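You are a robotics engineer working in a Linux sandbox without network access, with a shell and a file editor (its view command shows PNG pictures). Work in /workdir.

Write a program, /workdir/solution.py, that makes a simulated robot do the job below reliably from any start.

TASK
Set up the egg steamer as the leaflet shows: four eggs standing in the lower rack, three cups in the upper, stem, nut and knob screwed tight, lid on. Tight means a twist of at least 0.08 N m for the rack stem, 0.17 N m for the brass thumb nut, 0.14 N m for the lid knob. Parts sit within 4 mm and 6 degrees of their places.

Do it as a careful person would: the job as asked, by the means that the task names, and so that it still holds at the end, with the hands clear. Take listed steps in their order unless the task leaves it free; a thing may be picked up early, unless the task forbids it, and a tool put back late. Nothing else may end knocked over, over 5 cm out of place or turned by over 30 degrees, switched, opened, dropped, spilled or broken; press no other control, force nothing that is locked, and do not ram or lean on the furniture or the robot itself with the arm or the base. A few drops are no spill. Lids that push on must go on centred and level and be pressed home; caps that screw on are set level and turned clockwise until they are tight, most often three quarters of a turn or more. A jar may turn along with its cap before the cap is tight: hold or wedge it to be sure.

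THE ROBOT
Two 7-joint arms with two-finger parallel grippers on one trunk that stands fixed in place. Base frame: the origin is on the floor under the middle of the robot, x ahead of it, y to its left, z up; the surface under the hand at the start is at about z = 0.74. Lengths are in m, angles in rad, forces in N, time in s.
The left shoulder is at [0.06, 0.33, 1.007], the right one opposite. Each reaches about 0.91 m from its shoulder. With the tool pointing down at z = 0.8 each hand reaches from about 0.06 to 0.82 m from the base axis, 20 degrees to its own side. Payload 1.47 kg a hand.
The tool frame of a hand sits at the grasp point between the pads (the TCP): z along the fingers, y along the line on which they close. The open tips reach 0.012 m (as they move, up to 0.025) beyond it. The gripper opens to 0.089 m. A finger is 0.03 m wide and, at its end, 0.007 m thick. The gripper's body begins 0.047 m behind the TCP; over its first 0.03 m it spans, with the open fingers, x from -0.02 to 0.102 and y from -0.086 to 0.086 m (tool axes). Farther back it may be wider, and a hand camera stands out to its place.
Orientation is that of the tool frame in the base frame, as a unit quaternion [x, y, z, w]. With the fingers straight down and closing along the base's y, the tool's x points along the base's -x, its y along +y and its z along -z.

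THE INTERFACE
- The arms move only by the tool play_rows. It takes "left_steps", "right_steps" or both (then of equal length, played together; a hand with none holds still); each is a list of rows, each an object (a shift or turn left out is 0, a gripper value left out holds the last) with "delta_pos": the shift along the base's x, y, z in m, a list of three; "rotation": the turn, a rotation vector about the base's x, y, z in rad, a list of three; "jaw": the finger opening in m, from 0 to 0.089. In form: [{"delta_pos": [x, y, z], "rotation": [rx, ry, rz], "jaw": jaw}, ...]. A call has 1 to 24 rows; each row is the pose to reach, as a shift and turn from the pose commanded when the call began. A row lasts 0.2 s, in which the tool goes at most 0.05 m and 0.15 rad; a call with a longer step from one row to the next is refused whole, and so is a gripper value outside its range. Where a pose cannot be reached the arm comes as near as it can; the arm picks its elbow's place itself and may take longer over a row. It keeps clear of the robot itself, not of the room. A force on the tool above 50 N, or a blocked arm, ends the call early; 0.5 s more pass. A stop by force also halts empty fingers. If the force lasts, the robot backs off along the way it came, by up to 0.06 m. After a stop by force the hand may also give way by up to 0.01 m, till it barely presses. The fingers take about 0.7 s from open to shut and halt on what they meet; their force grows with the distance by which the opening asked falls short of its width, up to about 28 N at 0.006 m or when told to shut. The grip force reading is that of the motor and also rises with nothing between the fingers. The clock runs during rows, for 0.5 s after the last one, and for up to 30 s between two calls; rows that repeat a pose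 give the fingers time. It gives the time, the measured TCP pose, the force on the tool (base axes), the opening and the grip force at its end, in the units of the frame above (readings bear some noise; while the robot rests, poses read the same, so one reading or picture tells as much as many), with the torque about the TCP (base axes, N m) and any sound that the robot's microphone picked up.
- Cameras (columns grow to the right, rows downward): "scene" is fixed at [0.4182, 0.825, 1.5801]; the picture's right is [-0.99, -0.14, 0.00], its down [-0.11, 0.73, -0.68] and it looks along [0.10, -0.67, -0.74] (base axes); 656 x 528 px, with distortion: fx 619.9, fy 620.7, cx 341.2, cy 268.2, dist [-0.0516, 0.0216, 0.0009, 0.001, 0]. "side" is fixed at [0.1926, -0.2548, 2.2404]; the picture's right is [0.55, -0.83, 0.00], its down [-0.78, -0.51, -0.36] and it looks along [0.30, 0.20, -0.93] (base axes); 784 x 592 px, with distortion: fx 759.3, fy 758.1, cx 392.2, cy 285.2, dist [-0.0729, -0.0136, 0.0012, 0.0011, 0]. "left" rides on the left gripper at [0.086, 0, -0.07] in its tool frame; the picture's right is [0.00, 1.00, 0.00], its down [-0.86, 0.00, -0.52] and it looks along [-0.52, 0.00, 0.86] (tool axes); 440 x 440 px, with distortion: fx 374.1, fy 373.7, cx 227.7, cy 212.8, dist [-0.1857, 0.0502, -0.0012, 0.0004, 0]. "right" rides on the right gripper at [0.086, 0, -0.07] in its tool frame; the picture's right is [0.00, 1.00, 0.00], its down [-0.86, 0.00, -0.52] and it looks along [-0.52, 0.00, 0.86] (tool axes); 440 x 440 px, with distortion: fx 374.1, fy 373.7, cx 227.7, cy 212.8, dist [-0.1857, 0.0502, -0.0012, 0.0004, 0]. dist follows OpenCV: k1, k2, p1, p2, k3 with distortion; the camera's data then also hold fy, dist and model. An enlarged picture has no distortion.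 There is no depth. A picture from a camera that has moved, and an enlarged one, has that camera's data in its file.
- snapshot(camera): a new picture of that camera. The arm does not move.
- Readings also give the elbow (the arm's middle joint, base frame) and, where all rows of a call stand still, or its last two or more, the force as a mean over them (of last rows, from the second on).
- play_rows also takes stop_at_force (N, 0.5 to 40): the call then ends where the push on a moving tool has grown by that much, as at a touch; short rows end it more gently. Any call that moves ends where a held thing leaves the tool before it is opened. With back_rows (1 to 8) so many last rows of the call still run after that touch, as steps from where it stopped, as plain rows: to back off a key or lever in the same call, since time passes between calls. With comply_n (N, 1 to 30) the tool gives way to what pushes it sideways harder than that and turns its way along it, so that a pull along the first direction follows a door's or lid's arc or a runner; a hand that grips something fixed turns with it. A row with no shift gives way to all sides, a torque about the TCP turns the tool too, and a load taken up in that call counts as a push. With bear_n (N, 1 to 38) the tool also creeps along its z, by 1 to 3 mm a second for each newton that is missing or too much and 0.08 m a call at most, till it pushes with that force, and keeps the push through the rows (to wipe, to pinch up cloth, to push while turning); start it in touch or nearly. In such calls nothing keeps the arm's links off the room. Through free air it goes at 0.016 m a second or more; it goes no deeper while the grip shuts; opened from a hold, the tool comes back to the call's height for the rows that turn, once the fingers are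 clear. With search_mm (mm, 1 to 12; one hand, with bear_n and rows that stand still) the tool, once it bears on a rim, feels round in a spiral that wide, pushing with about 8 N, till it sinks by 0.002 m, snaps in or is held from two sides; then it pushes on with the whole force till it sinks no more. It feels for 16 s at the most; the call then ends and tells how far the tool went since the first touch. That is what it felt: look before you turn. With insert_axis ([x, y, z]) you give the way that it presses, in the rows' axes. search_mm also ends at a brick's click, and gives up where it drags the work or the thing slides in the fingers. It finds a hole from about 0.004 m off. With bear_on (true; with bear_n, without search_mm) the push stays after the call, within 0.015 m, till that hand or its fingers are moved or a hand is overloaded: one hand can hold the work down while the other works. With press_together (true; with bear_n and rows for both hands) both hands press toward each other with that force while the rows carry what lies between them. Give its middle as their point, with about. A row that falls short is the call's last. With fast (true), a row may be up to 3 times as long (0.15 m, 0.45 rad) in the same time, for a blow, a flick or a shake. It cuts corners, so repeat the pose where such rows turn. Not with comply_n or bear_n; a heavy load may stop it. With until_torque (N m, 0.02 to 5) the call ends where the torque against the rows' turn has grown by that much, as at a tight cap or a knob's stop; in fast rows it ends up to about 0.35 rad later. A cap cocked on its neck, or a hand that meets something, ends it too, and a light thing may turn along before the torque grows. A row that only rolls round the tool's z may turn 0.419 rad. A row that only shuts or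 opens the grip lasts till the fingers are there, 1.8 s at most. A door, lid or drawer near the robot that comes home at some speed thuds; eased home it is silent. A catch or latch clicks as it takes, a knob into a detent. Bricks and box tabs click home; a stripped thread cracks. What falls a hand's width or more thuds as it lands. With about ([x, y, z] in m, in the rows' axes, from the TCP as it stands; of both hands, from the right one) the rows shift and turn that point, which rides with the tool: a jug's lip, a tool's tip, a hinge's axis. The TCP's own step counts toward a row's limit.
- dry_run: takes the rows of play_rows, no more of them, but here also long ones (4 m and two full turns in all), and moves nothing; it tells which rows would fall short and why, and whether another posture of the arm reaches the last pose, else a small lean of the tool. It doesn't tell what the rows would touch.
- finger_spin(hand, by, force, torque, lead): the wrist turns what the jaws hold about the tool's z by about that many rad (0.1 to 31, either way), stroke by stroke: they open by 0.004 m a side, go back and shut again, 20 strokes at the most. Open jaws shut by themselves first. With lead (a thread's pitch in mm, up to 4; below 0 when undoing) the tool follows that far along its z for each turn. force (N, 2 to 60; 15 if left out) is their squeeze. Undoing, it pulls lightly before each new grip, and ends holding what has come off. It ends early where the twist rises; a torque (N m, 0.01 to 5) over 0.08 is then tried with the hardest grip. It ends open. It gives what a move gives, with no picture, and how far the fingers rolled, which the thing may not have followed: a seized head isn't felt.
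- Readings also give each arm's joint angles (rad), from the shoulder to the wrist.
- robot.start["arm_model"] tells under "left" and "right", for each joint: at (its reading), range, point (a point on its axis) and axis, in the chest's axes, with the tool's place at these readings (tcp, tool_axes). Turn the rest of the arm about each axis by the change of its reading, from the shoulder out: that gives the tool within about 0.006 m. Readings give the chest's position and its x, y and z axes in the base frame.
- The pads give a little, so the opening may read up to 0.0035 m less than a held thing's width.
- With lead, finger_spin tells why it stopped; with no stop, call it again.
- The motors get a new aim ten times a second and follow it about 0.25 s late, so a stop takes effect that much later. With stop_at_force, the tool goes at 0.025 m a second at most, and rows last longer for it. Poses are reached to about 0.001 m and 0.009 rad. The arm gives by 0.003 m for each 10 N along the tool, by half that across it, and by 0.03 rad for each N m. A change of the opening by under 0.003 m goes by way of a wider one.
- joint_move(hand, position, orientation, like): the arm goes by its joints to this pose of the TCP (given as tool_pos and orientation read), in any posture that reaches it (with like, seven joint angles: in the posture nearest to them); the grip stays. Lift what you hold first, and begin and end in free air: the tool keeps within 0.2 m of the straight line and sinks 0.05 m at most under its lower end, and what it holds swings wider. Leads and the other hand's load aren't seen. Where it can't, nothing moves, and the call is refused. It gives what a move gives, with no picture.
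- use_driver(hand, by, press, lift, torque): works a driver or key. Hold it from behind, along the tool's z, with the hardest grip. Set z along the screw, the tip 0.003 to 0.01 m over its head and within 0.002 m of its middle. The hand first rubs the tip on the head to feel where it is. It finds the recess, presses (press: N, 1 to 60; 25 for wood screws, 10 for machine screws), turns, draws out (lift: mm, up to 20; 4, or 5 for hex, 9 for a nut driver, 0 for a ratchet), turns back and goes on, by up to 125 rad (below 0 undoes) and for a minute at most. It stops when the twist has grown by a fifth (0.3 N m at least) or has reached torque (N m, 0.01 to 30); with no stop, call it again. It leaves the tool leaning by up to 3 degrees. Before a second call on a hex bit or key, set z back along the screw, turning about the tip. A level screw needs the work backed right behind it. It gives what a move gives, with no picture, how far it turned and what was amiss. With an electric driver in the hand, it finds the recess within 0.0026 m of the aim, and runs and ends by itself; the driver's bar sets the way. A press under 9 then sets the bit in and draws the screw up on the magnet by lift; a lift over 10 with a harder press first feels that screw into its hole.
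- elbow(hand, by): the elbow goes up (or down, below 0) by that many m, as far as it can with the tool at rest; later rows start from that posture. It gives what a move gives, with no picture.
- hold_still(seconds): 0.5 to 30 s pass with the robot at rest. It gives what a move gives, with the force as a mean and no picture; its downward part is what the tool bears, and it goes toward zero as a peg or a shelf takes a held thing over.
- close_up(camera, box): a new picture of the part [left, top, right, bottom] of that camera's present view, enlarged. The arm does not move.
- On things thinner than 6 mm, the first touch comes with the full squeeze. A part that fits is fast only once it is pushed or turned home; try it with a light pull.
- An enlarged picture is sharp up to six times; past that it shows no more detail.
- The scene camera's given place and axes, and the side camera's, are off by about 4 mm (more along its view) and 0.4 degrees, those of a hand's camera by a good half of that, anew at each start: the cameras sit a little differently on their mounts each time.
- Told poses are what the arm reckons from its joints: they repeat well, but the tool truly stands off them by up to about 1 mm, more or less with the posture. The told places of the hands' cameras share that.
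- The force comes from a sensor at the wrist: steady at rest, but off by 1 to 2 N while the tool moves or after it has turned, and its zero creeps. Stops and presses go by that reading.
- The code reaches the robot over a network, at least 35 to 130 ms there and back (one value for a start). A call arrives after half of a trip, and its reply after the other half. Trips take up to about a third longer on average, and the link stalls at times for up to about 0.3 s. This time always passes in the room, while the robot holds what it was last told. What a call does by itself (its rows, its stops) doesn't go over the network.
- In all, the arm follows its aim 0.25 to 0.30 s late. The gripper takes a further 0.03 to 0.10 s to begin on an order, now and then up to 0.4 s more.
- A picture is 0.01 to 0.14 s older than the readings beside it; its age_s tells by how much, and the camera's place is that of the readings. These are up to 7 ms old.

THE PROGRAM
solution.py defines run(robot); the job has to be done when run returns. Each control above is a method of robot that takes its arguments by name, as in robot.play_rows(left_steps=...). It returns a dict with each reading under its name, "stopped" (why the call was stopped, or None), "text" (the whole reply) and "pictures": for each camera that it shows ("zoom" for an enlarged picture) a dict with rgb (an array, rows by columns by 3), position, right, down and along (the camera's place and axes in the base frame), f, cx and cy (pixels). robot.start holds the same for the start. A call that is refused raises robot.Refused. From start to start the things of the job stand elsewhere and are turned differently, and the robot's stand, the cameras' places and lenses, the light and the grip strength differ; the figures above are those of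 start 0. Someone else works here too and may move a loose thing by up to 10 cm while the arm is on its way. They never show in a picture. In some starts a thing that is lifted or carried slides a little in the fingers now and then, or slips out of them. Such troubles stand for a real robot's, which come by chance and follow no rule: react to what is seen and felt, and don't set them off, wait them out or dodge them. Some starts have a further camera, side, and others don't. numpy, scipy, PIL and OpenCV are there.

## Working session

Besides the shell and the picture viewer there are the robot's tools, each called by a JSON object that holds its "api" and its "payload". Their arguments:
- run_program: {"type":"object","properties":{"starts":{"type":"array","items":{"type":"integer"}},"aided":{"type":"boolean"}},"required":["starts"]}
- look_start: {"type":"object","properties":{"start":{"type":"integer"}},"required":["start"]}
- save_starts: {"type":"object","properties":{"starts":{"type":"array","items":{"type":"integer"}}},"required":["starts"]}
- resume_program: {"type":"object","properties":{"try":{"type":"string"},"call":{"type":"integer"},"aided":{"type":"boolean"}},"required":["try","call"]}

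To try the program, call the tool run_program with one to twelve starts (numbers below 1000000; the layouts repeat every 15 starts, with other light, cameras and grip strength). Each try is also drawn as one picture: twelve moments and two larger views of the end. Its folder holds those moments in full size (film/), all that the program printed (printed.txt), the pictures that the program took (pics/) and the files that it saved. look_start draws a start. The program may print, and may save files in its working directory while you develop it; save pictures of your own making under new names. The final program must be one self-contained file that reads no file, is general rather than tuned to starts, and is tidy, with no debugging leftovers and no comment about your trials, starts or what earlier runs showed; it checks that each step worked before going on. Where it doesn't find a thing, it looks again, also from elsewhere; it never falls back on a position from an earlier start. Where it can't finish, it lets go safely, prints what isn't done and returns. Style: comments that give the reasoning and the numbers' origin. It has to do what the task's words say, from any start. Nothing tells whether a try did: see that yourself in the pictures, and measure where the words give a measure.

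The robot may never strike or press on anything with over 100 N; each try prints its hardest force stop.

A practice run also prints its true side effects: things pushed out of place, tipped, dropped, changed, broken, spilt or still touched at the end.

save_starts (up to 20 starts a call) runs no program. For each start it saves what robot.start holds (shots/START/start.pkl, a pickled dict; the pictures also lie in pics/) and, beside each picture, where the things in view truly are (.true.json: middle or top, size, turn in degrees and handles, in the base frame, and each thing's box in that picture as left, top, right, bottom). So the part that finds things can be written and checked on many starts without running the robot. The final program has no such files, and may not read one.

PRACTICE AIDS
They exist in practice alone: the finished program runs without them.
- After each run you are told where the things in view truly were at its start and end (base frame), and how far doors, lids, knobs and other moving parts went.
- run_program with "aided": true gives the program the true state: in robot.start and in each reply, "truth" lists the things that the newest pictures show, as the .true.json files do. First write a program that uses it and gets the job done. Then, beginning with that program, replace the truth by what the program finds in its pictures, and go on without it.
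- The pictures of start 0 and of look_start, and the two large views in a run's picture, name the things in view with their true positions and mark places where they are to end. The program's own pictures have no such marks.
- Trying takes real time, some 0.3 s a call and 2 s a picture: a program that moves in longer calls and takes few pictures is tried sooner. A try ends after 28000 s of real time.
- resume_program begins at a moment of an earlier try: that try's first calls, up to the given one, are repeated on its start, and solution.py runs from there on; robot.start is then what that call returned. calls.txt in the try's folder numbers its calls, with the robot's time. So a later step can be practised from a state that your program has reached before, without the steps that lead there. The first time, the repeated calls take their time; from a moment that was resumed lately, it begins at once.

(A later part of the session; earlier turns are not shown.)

View /tmp/a.png

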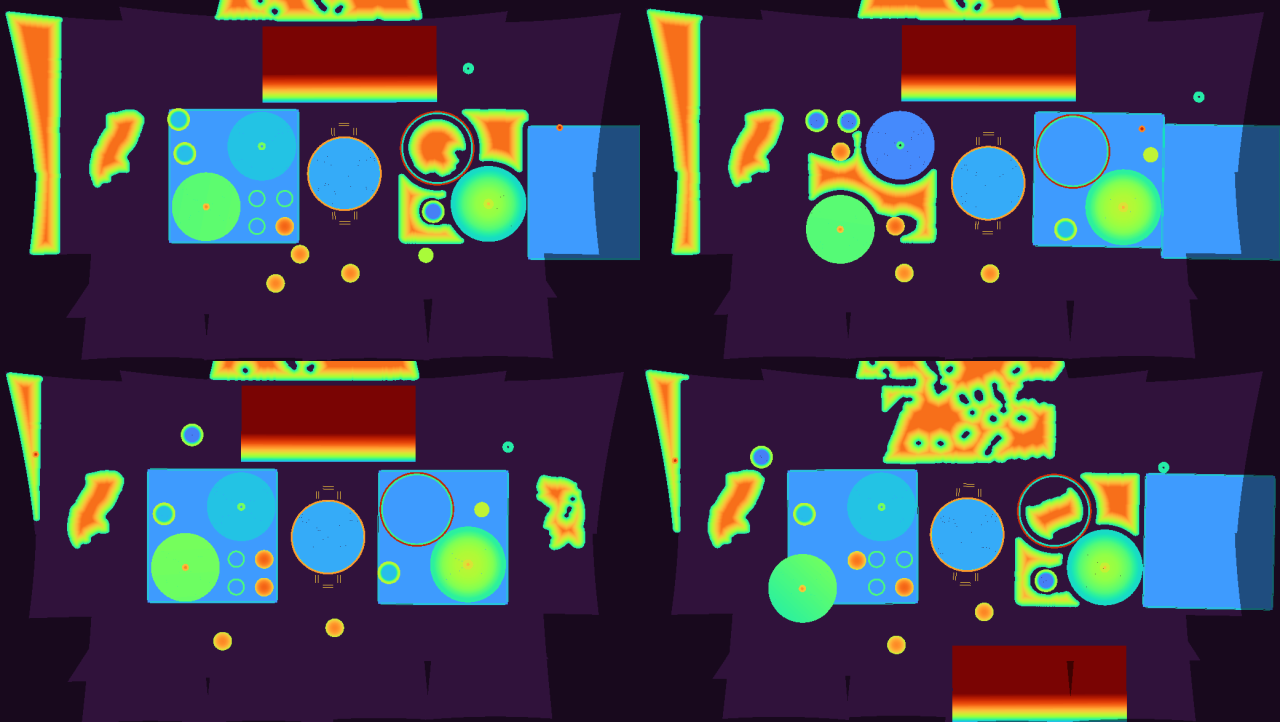

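```bash
cd /workdir && wc -l dev/src/*.py dev/*.py && cat dev/src/00_head.py dev/src/10_shapes.py
```

```text
  107 dev/src/00_head.py
  138 dev/src/10_shapes.py
   53 dev/src/12_parts.py
  281 dev/src/20_vision.py
  185 dev/src/25_scene.py
  144 dev/src/30_arm.py
   78 dev/base0.py
   39 dev/cal0.py
   20 dev/cal1.py
   20 dev/cal2.py
   28 dev/cal3.py
   44 dev/cal4.py
   49 dev/cal5.py
   36 dev/dv.py
   84 dev/measure.py
   15 dev/mont.py
   21 dev/t_det.py
   21 dev/t_survey.py
 1363 total
import functools
import itertools

import cv2
import numpy as np
from scipy.spatial.transform import Rotation

MM = 1e-3
DEG = np.pi / 180
UP = np.array([0.0, 0.0, 1.0])


def unit(v):
    return v / np.maximum(np.linalg.norm(v, axis=-1, keepdims=True), 1e-12)


def turn(rotation_vector):
    return Rotation.from_rotvec(rotation_vector).as_matrix()


def turn_of(matrix):
    return Rotation.from_matrix(matrix).as_rotvec()


def wrap(angle, period=2 * np.pi):
    return (angle + period / 2) % period - period / 2


def level(heading):
    """The level unit vector with this heading."""
    return np.stack([np.cos(heading), np.sin(heading), 0 * heading], -1)


def heading_of(v):
    return np.arctan2(v[1], v[0])


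def angle_between(a, b):
    return np.arctan2(np.linalg.norm(np.cross(a, b)), np.dot(a, b))


def swing(a, b):
    """The shortest turn that takes direction a to direction b."""
    axis = np.cross(a, b)
    if np.linalg.norm(axis) < 1e-9:
        axis = np.cross(a, [0.6, 0.8, 0.1])
    return turn(unit(axis) * angle_between(a, b))


class Pose:
    """A place p and an orientation R (its axes are the columns)."""

    def __init__(self, p, R=None):
        self.p = np.array(p, float)
        self.R = np.eye(3) if R is None else np.array(R, float)

    def __matmul__(self, other):
        return Pose(self.p + self.R @ other.p, self.R @ other.R)

    def inverse(self):
        return Pose(-self.R.T @ self.p, self.R.T)

    def out(self, points):
        return np.asarray(points) @ self.R.T + self.p

    def into(self, points):
        return (np.asarray(points) - self.p) @ self.R

    def shifted(self, by):
        return Pose(self.p + by, self.R)

    def turned(self, R, about=None):
        about = self.p if about is None else about
        return Pose(about + R @ (self.p - about), R @ self.R)

    def toward(self, other, share):
        return Pose(self.p + share * (other.p - self.p), turn(share * turn_of(other.R @ self.R.T)) @ self.R)

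    @property
    def axis(self):
        return self.R[:, 2]

    @property
    def tilt(self):
        return angle_between(self.axis, UP)

    @property
    def yaw(self):
        return heading_of((swing(self.axis, UP) @ self.R)[:, 0])


def upright(p, yaw=0.0):
    return Pose(p, turn(UP * yaw))


def ramp(value, low, high):
    return np.clip((value - low) / (high - low), 0, 1)


def grid(*axes):
    """All combinations of the values, as rows."""
    return np.stack(np.meshgrid(*axes, indexing="ij"), -1).reshape(-1, len(axes))


def span(half, step):
    """Values from -half to half that include zero."""
    return np.arange(-round(half / step), round(half / step) + 1) * step


# ---------------------------------------------------------------------------------------------------------------
# The parts. All are turned shapes, so one outline (radius, height above the foot) gives a part's edges in a picture,
# what it hides, and the room that it takes. The figures, in mm, are measured in close views from several sides.
# ---------------------------------------------------------------------------------------------------------------

def dotted(a, b, spacing):
    count = int(np.ceil(np.linalg.norm(b - a) / spacing))
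    return a + (b - a) * (np.arange(count)[:, None] + 0.5) / count


def wired(wires, spacing):
    """Points along straight edges, and the edges' directions."""
    points = [dotted(a, b, spacing) for a, b in wires]
    return np.vstack(points), unit(np.repeat(wires[:, 1] - wires[:, 0], [len(p) for p in points], 0))


class Shape:
    def __init__(self, name, outline, holes=None, wires=(), folds=0, skip=(), tint=None, rests=(), grip=None):
        """outline runs out along the foot, up the outside and back in. holes is (count, pitch radius, radius, height,
        heading of the first). wires are further straight edges. The shape repeats `folds` times in a turn (0: it is
        round). skip lists corners of the outline that show no edge. tint names its colour, and rests are the tilts in
        degrees at which it lies when it has fallen over."""
        self.name, self.folds, self.tint, self.rests, self.grip = name, folds, tint, np.array(rests) * DEG, grip
        self.outline = np.array(outline, float) * MM
        self.holes, self.wires = holes, np.array(wires, float).reshape(-1, 2, 3) * MM
        self.radius, self.height = self.outline.max(0)
        self.middle = UP * self.height / 2
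        self.start, self.step = self.outline, np.roll(self.outline, -1, 0) - self.outline
        self.normal = unit(self.step[:, ::-1] * [1, -1])
        self.real = 2 * self.start[:, 0] + self.step[:, 0] > 0  # all but the piece on the axis
        self.outer = self.real & (self.normal[:, 0] > -1e-6)
        before = np.roll(self.normal, 1, 0)
        sharp = ((before * self.normal).sum(1) < np.cos(32 * DEG)) & (self.start[:, 0] > 0)
        convex = before[:, 0] * self.normal[:, 1] > before[:, 1] * self.normal[:, 0]
        self.blunt = ~sharp & convex & self.outer & np.roll(self.outer, 1)
        # An edge is a row: where it starts (radius, height, angle), how these change along it, and the way out of the
        # part there (radial, upward).
        self.circles = np.array([[*self.start[k], 0, 0, 0, 2 * np.pi, *unit(before[k] + self.normal[k])]
                                 for k in np.flatnonzero(sharp) if k not in skip]).reshape(-1, 8)

    def hole_centres(self):
        count, pitch, _, height, first = self.holes
        return level(first * DEG + np.arange(count) * 2 * np.pi / count) * pitch * MM + UP * height * MM

    def edges(self, eye, spacing, plain=False):
        """Points on the edges seen from `eye`, and the edges' directions there, all in the part's own frame. plain
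        leaves out what depends on how the part is turned about its axis."""
        # A side shows as an outline where it turns away from the eye: `limit` round from the eye's direction. Where
        # that angle jumps at a blunt corner, the outline runs along the corner.
        nr, nz = np.maximum(self.normal[:, 0], 1e-6), self.normal[:, 1]
        cosine = (self.start[:, 0] - nz * (eye[2] - self.start[:, 1]) / nr) / max(np.hypot(eye[0], eye[1]), 1e-6)
        limit = np.arccos(np.clip(cosine, -1, 1))
        sides = np.c_[self.start, limit, self.step, 0 * limit, self.normal][self.outer & (np.abs(cosine) < 1)]
        arcs = np.c_[self.start, limit, 0 * self.step, np.roll(limit, 1) - limit, self.normal][self.blunt]
        rows = np.vstack([sides, arcs])
        rows = np.vstack([self.circles, rows, rows * [1, 1, -1, 1, 1, -1, 1, 1]])
        centres = np.zeros((len(rows), 3))
        if self.holes and not plain:
            rows = np.vstack([rows] + [[self.holes[2] * MM, 0, 0, 0, 0, 2 * np.pi, 0, 1]] * self.holes[0])
            centres = np.vstack([centres, self.hole_centres()])
        slant = np.linalg.norm(unit(eye - self.middle)[:2])
        lengths = slant * np.hypot(rows[:, 3], rows[:, 4]) + np.abs(rows[:, 0] * rows[:, 5])
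        counts = np.minimum(np.round(lengths / spacing + 0.1), 160).astype(int)
        row = np.repeat(np.arange(len(rows)), counts)
        share = (np.arange(len(row)) - (counts.cumsum() - counts)[row] + 0.5) / counts[row]
        r, z, angle = (rows[row, :3] + share[:, None] * rows[row, 3:6]).T[..., None]
        dr, dz, turning, nr, nz = rows[row, 3:].T[..., None]
        out = level(heading_of(eye) + angle[:, 0])
        points = centres[row] + r * out + z * UP
        along = dr * out + dz * UP + turning * out[:, [1, 0, 2]] * [-1, 1, 0]
        outward = nr * out + nz * UP
        if len(self.wires) and not plain:
            more, ways = wired(self.wires, spacing)
            points, along, outward = np.vstack([points, more]), np.vstack([along, ways]), np.vstack([outward, 0 * more])
        seen = ~self.hides(points + 0.2 * MM * outward, eye)
        return points[seen], unit(along[seen])

    def hides(self, points, eye):
        """Whether the line from each point to the eye cuts one of the cones or flats that the outline sweeps."""
        d = eye - points
        a = (d[:, :2] ** 2).sum(1)[:, None]
        b = (points[:, :2] * d[:, :2]).sum(1)[:, None]
        c = (points[:, :2] ** 2).sum(1)[:, None]
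        (r0, z0), (dr, dz) = self.start[self.real].T, self.step[self.real].T
        dz = np.where(np.abs(dz) < 1e-6, 1e-6, dz)
        # Along the ray, the share s of the outline's piece is linear in t, and so is the radius there.
        s0, s1 = (points[:, 2:] - z0) / dz, d[:, 2:] / dz
        e, f = r0 + dr * s0, dr * s1
        qa, qb, qc = a - f * f, b - e * f, c - e * e
        square = qb * qb - qa * qc
        hit = np.zeros(square.shape, bool)
        for sign in (-1, 1):
            t = (-qb + sign * np.sqrt(np.maximum(square, 0))) / np.where(np.abs(qa) < 1e-15, 1e-15, qa)
            s = s0 + s1 * t
            hit |= (square > 0) & (t > 0) & (t < 1) & (s >= 0) & (s <= 1)
        return hit.any(1)

    @functools.lru_cache(None)
    def skin(self, spacing):
        """Points spread over the surface (own frame)."""
        points = [dotted(a, b, spacing) for a, b in self.wires]
        for start, step in zip(self.start[self.real], self.step[self.real]):
            count = int(np.ceil(np.linalg.norm(step) / spacing))
            for r, z in start + step * np.arange(count)[:, None] / count:
                around = max(1, int(np.ceil(2 * np.pi * r / spacing)))
                points.append(r * level(np.arange(around) * 2 * np.pi / around) + z * UP)
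        return np.vstack(points)

    def lowest(self, pose):
        """The height of the part's lowest point. The egg rack's legs are not in its outline, but its foot is theirs."""
        return pose.p[2] + min((self.outline @ [-np.sin(pose.tilt), np.cos(pose.tilt)]).min(), 0)


class Board:
    """A flat thing with straight edges: its corners, the edges that show, and a rim that stands round it."""
    folds, tint, rests, middle = 1, None, (), np.zeros(3)

    def __init__(self, name, corners, wires):
        self.name, self.corners, self.wires = name, np.array(corners, float) * MM, np.array(wires, float) * MM
        self.radius = np.abs(self.corners[:, :2]).max()

    def edges(self, eye, spacing, plain=False):
        return wired(self.wires, 3 * spacing)

    def hides(self, points, eye):
        a, b, _, d = self.corners
        sight = eye - points
        share = ((a - points) @ np.cross(b - a, d - a)) / (sight @ np.cross(b - a, d - a) + 1e-12)
        on = (points + share[:, None] * sight - a) @ np.transpose([side / (side @ side) for side in (b - a, d - a)])
        return (share > 0.02) & (share < 1) & ((on > 0) & (on < 1)).all(1)

    @functools.lru_cache(None)
    def skin(self, spacing):
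        a, b, _, d = self.corners
        sheet = dotted(a, b, spacing)[:, None] + dotted(0 * a, d - a, spacing)
        return np.vstack([sheet.reshape(-1, 3)] + [dotted(a, b, spacing) for a, b in self.wires])
```

```bash
cd /workdir && cat dev/src/12_parts.py dev/src/20_vision.py
```

```text
class Grip:
    """Where a part is held: across `width`, round the point `height` up its axis (or as far out as `wall`), which lies
    one of `depths` behind the fingertips; the deeper the better. gentle: it is not to be squeezed hard."""

    def __init__(self, width, height, depths, wall=0, gentle=False):
        self.width, self.height, self.depths, self.wall = width * MM, height * MM, np.array(depths) * MM, wall * MM
        self.gentle = gentle


def egg_outline():
    """44 by 56 mm and widest 25.5 mm above the blunt end; the pointed half is slimmer than an ellipse."""
    low, high = np.linspace(0, np.pi / 2, 8), np.linspace(0, np.pi / 2, 9)[1:]
    return np.r_[np.c_[22 * np.sin(low), 25.5 - 25.5 * np.cos(low)],
                 np.c_[22 * np.cos(high) * (1 - 0.06 * np.sin(high)), 25.5 + 30.7 * np.sin(high)]].round(3)


def stud(foot, top):
    """An M6 stud with its chamfer."""
    return [(3, foot), (3, top - 1), (2, top), (0, top)]


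HANDLES = ([[(side * x, -13, 42), (side * x, 13, 42)] for side in (-1, 1) for x in (117.5, 123.5)]
           + [[(side * 93, y, 42), (side * 112, y, 42)] for side in (-1, 1) for y in (-29.5, -23.5, 23.5, 29.5)])

POT = Shape("pot", [(0, 0), (84, 0), (89, 8), (90.3, 52), (87.8, 52), (87, 5), (0, 5)], wires=HANDLES, folds=2,
            skip=(1, 2, 5))
EGG_RACK = Shape("egg rack", [(0, 12), (83, 12), (83, 15), (7.9, 15), (7.9, 40)] + stud(40, 51),
                 holes=(4, 51, 17.2, 15, 45), folds=4, skip=(1,), grip=Grip(16, 30, (10, 7, 4, 1)))
STEM = Shape("stem", [(0, 0), (7.4, 0), (7.4, 51.8)] + stud(51.8, 77), tint="grey", rests=(90,),
             grip=Grip(14.8, 38, (14, 9, 5, 3)))
EGG = Shape("egg", egg_outline(), tint="brown", rests=(35, 65, 100), grip=Grip(44, 25.5, (13, 11, 8.5, 6), gentle=True))
RING = Shape("ring", [(83.7, 0), (86.5, 0), (86.5, 6), (90.3, 6), (90.3, 78), (87.8, 78), (87.8, 10.5), (83.7, 10.5)],
             skip=(0, 1, 2), grip=Grip(2.5, 64, (15, 10), wall=89))
CUP_RACK = Shape("cup rack", [(3.5, 0), (83, 0), (83, 3), (9, 3), (9, 16), (4.5, 16), (3.5, 15)],
                 holes=(3, 49, 24.1, 3, 0), folds=3, skip=(0, 1, 6), grip=Grip(18, 11, (6, 4.5, 3, 1.5)))
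NUT = Shape("nut", [(4, 0), (13, 0), (13, 13), (4, 13), (3.3, 12.3), (3.3, 0.7)], skip=(4, 5), tint="yellow",
            rests=(90,), grip=Grip(26, 8.5, (6.5, 5, 3.5, 2)))
CUP = Shape("cup", [(0, 0), (19.2, 0), (24.2, 15.5), (27, 15.5), (27, 24.6), (24.5, 24.6), (18, 2.5), (0, 2.5)],
            tint="yellow", rests=(63, 180), grip=Grip(54, 21.5, (10, 4, 3, 2, 1)))
LID = Shape("lid", [(0, 0), (84, 0), (84, 6), (91.8, 6), (91.8, 9.7), (84.2, 9.7), (84.1, 9.6), (60, 17.5), (30, 23),
                    (11.7, 24.5), (11.7, 31)] + stud(31, 42), skip=(1, 2, 3, 6), grip=Grip(23.4, 29, (3.5, 2.5, 1.5)))
KNOB = Shape("knob", [(0, 0), (10.8, 0), (10.8, 15.8), (17.9, 15.8), (17.9, 23.2), (17.5, 24.6), (16.5, 25.6),
                      (15.1, 26), (0, 26)], tint="black", rests=(66, 180), grip=Grip(35.8, 19.5, (11, 8, 6, 4)))

# What stands about them: the rings on the egg tray, the peg that the stem stands on, the trays and the leaflet.
EGG_HOLDER = Shape("egg holder", [(17.3, 0), (20.3, 0), (20.3, 12.5), (17.3, 12.5)], skip=(0,), tint="grey")
PEG = Shape("peg", [(0, 0), (3, 0), (3, 11), (0, 11)])
TRAY_FLOOR = 4 * MM
TRAY = Board("tray", [(-163, -158, 4), (163, -158, 4), (163, 158, 4), (-163, 158, 4)],
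             [[(x, -152, 10), (x, 152, 10)] for x in (-164, -161, 161, 164)]
             + [[(-157, y, 10), (157, y, 10)] for y in (-159, -156, 156, 159)])
LEAFLET = Board("leaflet", [(0, -212, 5), (0, 212, 5), (185, 212, 260), (185, -212, 260)],
                [[(0, -212, 5), (0, 212, 5)]] + [[(0, y, 5), (74, y, 107)] for y in (-212, 212)])


# ---------------------------------------------------------------------------------------------------------------
# Pictures, and fitting shapes to their edges.
# ---------------------------------------------------------------------------------------------------------------

class View:
    """A picture with its camera. The camera's frame has x to the right, y down and z along the view."""

    def __init__(self, picture, wood=None):
        self.rgb = picture["rgb"]
        axes = np.stack([picture["right"], picture["down"], picture["along"]], 1)
        self.camera = self.told = Pose(picture["position"], Rotation.from_matrix(axes).as_matrix())
        self.focal = np.array([picture["f"], picture.get("fy", picture["f"])], float)
        self.centre = np.array([picture["cx"], picture["cy"]], float)
        self.dist = np.array(picture.get("dist", np.zeros(5)), float)
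        self.size = np.array(self.rgb.shape[1::-1])
        self.blocked = np.zeros(self.rgb.shape[:2], np.uint8)
        self.smooth = cv2.GaussianBlur(self.rgb.astype(np.float32), (0, 0), 0.8)
        self._directions, self._tints = {}, None
        # Red over green and green over blue, as logarithms, hardly change between sun and shade.
        logs = np.log(self.smooth + 8)
        self.chroma, self.light = logs[..., :2] - logs[..., 1:], logs[..., 1]
        self.wood = self.wood_chroma() if wood is None else wood

    def wood_chroma(self):
        """The table's colour, which shows this camera's cast. It is about (0.23, 0.34), give or take 0.1."""
        alike = self.chroma[(np.abs(self.chroma - [0.25, 0.42]) < [0.2, 0.27]).all(2)]
        return np.median(alike, 0) if len(alike) > 5000 else np.array([0.23, 0.34])

    def tint(self, name):
        """How much each pixel has this colour, from 0 to 1. Against the table, eggs stand at (0.33, 0.30), cups and
        brass at (0.1, 0.7), and all that is white, grey or black at (-0.21, -0.33)."""
        if self._tints is None:
            red, yellow = np.moveaxis(self.chroma - self.wood, 2, 0).astype(np.float32)
            grey = ramp(-red - yellow, 0.2, 0.35)
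            darker = np.float32(np.median(self.light[self.blocked == 0])) - self.light
            self._tints = {"brown": ramp(red, 0.08, 0.18) * ramp(red - yellow, -0.3, -0.15),
                           "yellow": ramp(yellow - np.maximum(red, 0), 0.1, 0.25),
                           "grey": grey, "black": grey * ramp(darker, 0.3, 0.6)}
        return self._tints[name]

    def project(self, points, camera=None):
        q = (camera or self.camera).into(points)
        depth = np.maximum(q[..., 2], 1e-3)
        x, y = q[..., 0] / depth, q[..., 1] / depth
        if self.dist.any():
            k1, k2, p1, p2, k3 = self.dist
            r2 = np.minimum(x * x + y * y, 1.2)  # the lens model folds back far outside the picture
            gain = 1 + r2 * (k1 + r2 * (k2 + r2 * k3))
            x, y = (x * gain + 2 * p1 * x * y + p2 * (r2 + 2 * x * x),
                    y * gain + 2 * p2 * x * y + p1 * (r2 + 2 * y * y))
        return np.stack([x, y], -1) * self.focal + self.centre

    def rays(self, pixels):
        matrix = np.array([[self.focal[0], 0, self.centre[0]], [0, self.focal[1], self.centre[1]], [0, 0, 1]])
        flat = cv2.undistortPoints(np.array(pixels, float).reshape(-1, 1, 2), matrix, self.dist)[:, 0]
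        return unit(np.c_[flat, np.ones(len(flat))]) @ self.camera.R.T

    def on_plane(self, pixels, z):
        rays = self.rays(pixels)
        return self.camera.p + rays * ((z - self.camera.p[2]) / np.minimum(rays[:, 2], -1e-3))[:, None]

    def pixel_size(self, point):
        return max(self.camera.into(point)[2], 0.02) / self.focal[0]

    def shows(self, pixels, margin=2):
        inside = ((pixels >= margin) & (pixels <= self.size - 1 - margin)).all(-1)
        index = np.clip(pixels, 0, self.size - 1).round().astype(int)
        return inside & (self.blocked[index[..., 1], index[..., 0]] == 0)

    def block(self, corners):
        """Leaves out the part of the picture that a convex body (a finger) covers."""
        corners = corners[self.camera.into(corners)[:, 2] > 0.01]
        if len(corners) > 2:
            hull = cv2.convexHull(np.clip(self.project(corners), -9000, 9000).round().astype(np.int32))
            cv2.fillConvexPoly(self.blocked, hull, 1)

    def sample(self, image, pixels):
        flat = pixels.reshape(-1, pixels.shape[-2], 2).astype(np.float32)
        values = cv2.remap(image, flat, None, cv2.INTER_LINEAR, borderMode=cv2.BORDER_REPLICATE)
        return values.reshape(pixels.shape[:-1] + image.shape[2:])

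    def directions(self, blur):
        """Edge strength times (cos, sin) of twice the edge's angle: light-on-dark and dark-on-light count alike, as
        steel mirrors its surroundings, and clutter averages to nothing."""
        if blur not in self._directions:
            gx, gy = (cv2.Scharr(self.smooth, -1, *d, scale=1 / 32) for d in ((1, 0), (0, 1)))
            xx, yy, xy = (gx * gx).mean(2), (gy * gy).mean(2), (gx * gy).mean(2)
            floor = (FAINT + FAINT_SHARE * self.smooth.mean(2)) ** 2
            field = np.dstack([xx - yy, 2 * xy]) / (xx + yy + floor)[..., None]
            field[self.blocked > 0] = 0
            self._directions[blur] = cv2.GaussianBlur(field, (0, 0), blur) if blur else field
        return self._directions[blur]

    def outline(self, shape, pose, spacing, plain=False):
        """The part's edges every `spacing` pixels: points (own frame), their pixels, and the edges' normals there."""
        own, along = shape.edges(pose.into(self.camera.p), spacing * self.pixel_size(pose.out(shape.middle)), plain)
        pixels = self.project(pose.out(own))
        return own, pixels, unit(self.project(pose.out(own + 1e-4 * along)) - pixels)[:, ::-1] * [1, -1]

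    def sees(self, points, others=()):
        seen = self.shows(self.project(points)) & (self.camera.into(points)[:, 2] > 0.02)
        sight = unit(points - self.camera.p)
        for other in others:
            way = other.middle - self.camera.p
            near = seen & (way @ way - (sight @ way) ** 2 < (1.5 * other.shape.radius + other.shape.middle[2]) ** 2)
            if near.any():
                seen[near] = ~other.shape.hides(other.pose.into(points[near]), other.pose.into(self.camera.p))
        return seen


# An edge counts half where the picture changes by this many levels a pixel, plus this share of its brightness:
# about three times the grain.
FAINT, FAINT_SHARE = 1.5, 0.015


class Edges:
    """The picture's edge peaks along the normals of one part's outline, in one view."""

    def __init__(self, view, shape, pose, reach, plain=False, others=()):
        self.view = view
        outline = view.outline(shape, pose, 4.0, plain)
        seen = view.sees(pose.out(outline[0]), others)
        self.own, self.pixels, self.normals = (a[seen] for a in outline)
        self.count = len(self.own)
        self.seen = self.count / max(len(seen), 1)
        if not self.count:
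            return
        steps = np.arange(-np.ceil(reach) - 2, np.ceil(reach) + 2.1, 0.5)
        line = self.pixels[:, None] + steps[:, None] * self.normals[:, None]
        along = self.normals[:, None, ::-1] * [1, -1]
        left, middle, right = (view.sample(view.smooth, line + k * along) for k in (-1, 0, 1))
        colour = (left + middle + right) / 3
        across = np.sqrt(((colour[:, 2:] - colour[:, :-2]) ** 2).mean(2))
        sideways = np.sqrt(((right - left)[:, 1:-1] ** 2).mean(2)) / 2
        floor = FAINT + FAINT_SHARE * colour[:, 1:-1].mean(2)
        a, b, c = across[:, :-2], across[:, 1:-1], across[:, 2:]
        strength = (across ** 2 / (across ** 2 + floor ** 2 + 6 * sideways ** 2))[:, 1:-1]
        self.strength = np.where((b > a) & (b >= c) & view.shows(line[:, 2:-2], 1), strength, 0)
        self.offsets = steps[2:-2] + 0.25 * np.clip((a - c) / np.minimum(a - 2 * b + c, -1e-6), -1, 1)

    def moved(self, pose, camera=None):
        """How far each point lies along its normal when the part or the camera has this pose."""
        return ((self.view.project(pose.out(self.own), camera) - self.pixels) * self.normals).sum(1)

    def pull(self, moved, width):
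        """For each point: the way to the peaks within about `width` pixels, and how much that counts."""
        gap = self.offsets - moved[:, None]
        weight = self.strength ** 2 * np.exp(-0.5 * (gap / width) ** 2)
        total = weight.sum(1)
        return (weight * gap).sum(1) / np.maximum(total, 1e-9), total / (total + 0.15)

    def support(self, moved, width=1.0):
        """For each point: how strong an edge lies on it, from 0 to 1."""
        return (self.strength * np.exp(-0.5 * ((self.offsets - moved[..., None]) / width) ** 2)).max(-1)


def settle(residuals, state, apply, priors, widths, total=0.0):
    """Gauss-Newton on the pulls of the edges, which reach less and less far. residuals(state) lists (Edges, offsets);
    priors are the sizes that the steps are expected to have in all (zero holds one fixed), of which `total` is already
    made. Gives the state and the new total."""
    free, probes = np.flatnonzero(priors), 1e-5 * np.eye(len(priors))
    total = total + np.zeros(len(priors))
    for width in widths:
        now = residuals(state)
        gap, weight = (np.concatenate(a) for a in zip(*(edges.pull(moved, width) for edges, moved in now)))
        base = np.concatenate([moved for _, moved in now])
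        slopes = np.stack([np.concatenate([moved for _, moved in residuals(apply(state, probes[k]))]) - base
                           for k in free], 1) / 1e-5
        weighted = slopes * (weight / (2 * width ** 2))[:, None]  # halved: neighbouring points share their errors
        step = np.zeros(len(priors))
        step[free] = np.linalg.solve(weighted.T @ slopes + np.diag(priors[free] ** -2.0),
                                     weighted.T @ gap - total[free] / priors[free] ** 2)
        state, total = apply(state, step), total + step
    return state, total


class Thing:
    """A part somewhere. score tells how well the pictures bear that out, seen how much of its outline they show (1 is
    one whole outline)."""

    def __init__(self, shape, pose, score=0.0, seen=0.0):
        self.shape, self.pose, self.score, self.seen = shape, pose, score, seen

    @property
    def middle(self):
        return self.pose.out(self.shape.middle)

    def apart(self, other):
        return np.linalg.norm((self.middle - other.middle)[:2])


def showing(views, shape, pose, most=5):
    """The views whose field comes within the part's size of it, those that have it nearest their middle first."""
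    middle = pose.out(shape.middle)
    off = [np.abs(view.project(middle) - view.size / 2).max() - shape.radius / view.pixel_size(middle)
           if view.camera.into(middle)[2] > 0.03 else np.inf for view in views]
    return [views[k] for k in np.argsort(off)[:most] if off[k] < views[k].size[0] / 2]


def judge(shape, pose, views, others=(), plain=False):
    """The share of the outline that lies on edges, lessened where the colour inside is wrong. Each view counts by how
    much of the outline it shows, and a tenth of an outline is added as unsupported, so that a scrap proves little."""
    support = seen = 0.0
    for view in showing(views, shape, pose):
        edges = Edges(view, shape, pose, 2, plain, others)
        if edges.count:
            share = edges.support(np.zeros(edges.count)).mean()
            if shape.tint:
                points = pose.out(shape.middle + 0.8 * (shape.skin(shape.radius / 3) - shape.middle))
                points = points[view.sees(points, others)]
                if len(points):
                    share *= 0.3 + 0.7 * view.sample(view.tint(shape.tint), view.project(points)[None]).mean()
            support, seen = support + share * edges.seen, seen + edges.seen
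    return Thing(shape, pose, support / (seen + 0.1), seen)


def fit(shape, pose, views, priors, others=(), axes=np.eye(3), plain=False):
    """Moves the part onto its edges from a few pixels off. priors (mm and degrees) say how far it may be expected to
    shift along `axes` and to turn about them."""
    priors, total = np.array(priors, float) * np.repeat([MM, DEG], 3), 0.0

    def apply(pose, step):
        return pose.turned(turn(axes @ step[3:]), pose.out(shape.middle)).shifted(axes @ step[:3])

    for reach, widths in ((7, (3, 2.5, 2)), (4, (1.5, 1.5, 1)), (3, (1, 1))):
        found = [Edges(view, shape, pose, reach, plain, others) for view in showing(views, shape, pose)]
        found = [edges for edges in found if edges.count]
        if found:
            pose, total = settle(lambda pose: [(edges, edges.moved(pose)) for edges in found], pose, apply, priors,
                                 widths, total)
    return judge(shape, pose, views, others, plain)


def match(shape, pose, shifts, views, step, others=(), plain=False):
    """For each shift of the pose, `step` apart: how well the pictures' edges run along the outline, roughly."""
    total, count = np.zeros(len(shifts)), np.zeros(len(shifts))
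    for view in showing(views, shape, pose, 3):
        own, pixels, normals = view.outline(shape, pose, 5.0, plain)
        usable = np.flatnonzero(view.sees(pose.out(own), others) | ~view.shows(pixels))
        usable = usable[::1 + len(usable) // 90]
        if len(usable):
            pixels = view.project(pose.out(own[usable]) + shifts[:, None])
            blur = float(np.clip(round(0.5 * step / view.pixel_size(pose.out(shape.middle)) + 0.4), 1, 6))
            x, y = normals[usable].T
            along = (view.sample(view.directions(blur), pixels) * np.c_[x * x - y * y, 2 * x * y]).sum(2)
            shown = view.shows(pixels)
            total, count = total + (along * shown).mean(1), count + shown.mean(1)
    return total / (count + 0.3)


def best_match(shape, poses, shifts, views, step, others=(), plain=False, keep=1):
    """The `keep` poses that match best, each at its best shift."""
    scores = np.array([match(shape, pose, shifts, views, step, others, plain) for pose in poses])
    return [poses[k].shifted(shifts[scores[k].argmax()]) for k in np.argsort(-scores.max(1))[:keep]]


def align(views, things):
    """Each hand's camera is also turned by some tenths of a degree, about the pads by which its place was set. Views of
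    the same large parts from different sides tell by how much. Gives the corrected mounts."""
    sides = sorted({view.side for view in views})
    pads = CAMERA.into([0, 0, 0.005])

    def apply(state, step):
        turns, shifts = step[:3 * len(sides)].reshape(-1, 3), step[3 * len(sides):].reshape(-1, 3)
        return ({side: state[0][side].turned(turn(by), pads) for side, by in zip(sides, turns)},
                [pose.shifted(by) for pose, by in zip(state[1], shifts)])

    state = {view.side: view.told.inverse() @ view.camera for view in views}, [thing.pose for thing in things]
    priors, total = np.r_[np.full(3 * len(sides), 0.25 * DEG), np.tile([3 * MM, 3 * MM, 0], len(things))], 0.0
    for reach, widths in ((5, (2, 2, 1.5)), (3, (1, 1))):
        found = [(k, Edges(view, thing.shape, state[1][k], reach, others=things[:k] + things[k + 1:]))
                 for k, thing in enumerate(things) for view in showing(views, thing.shape, thing.pose)]
        state, total = settle(lambda state: [(edges, edges.moved(state[1][k], edges.view.told @ state[0][edges.view.side]))
                                             for k, edges in found if edges.count], state, apply, priors, widths, total)
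        for view in views:
            view.camera = view.told @ state[0][view.side]
    for thing, pose in zip(things, state[1]):
        thing.pose = pose
    return state[0]
```

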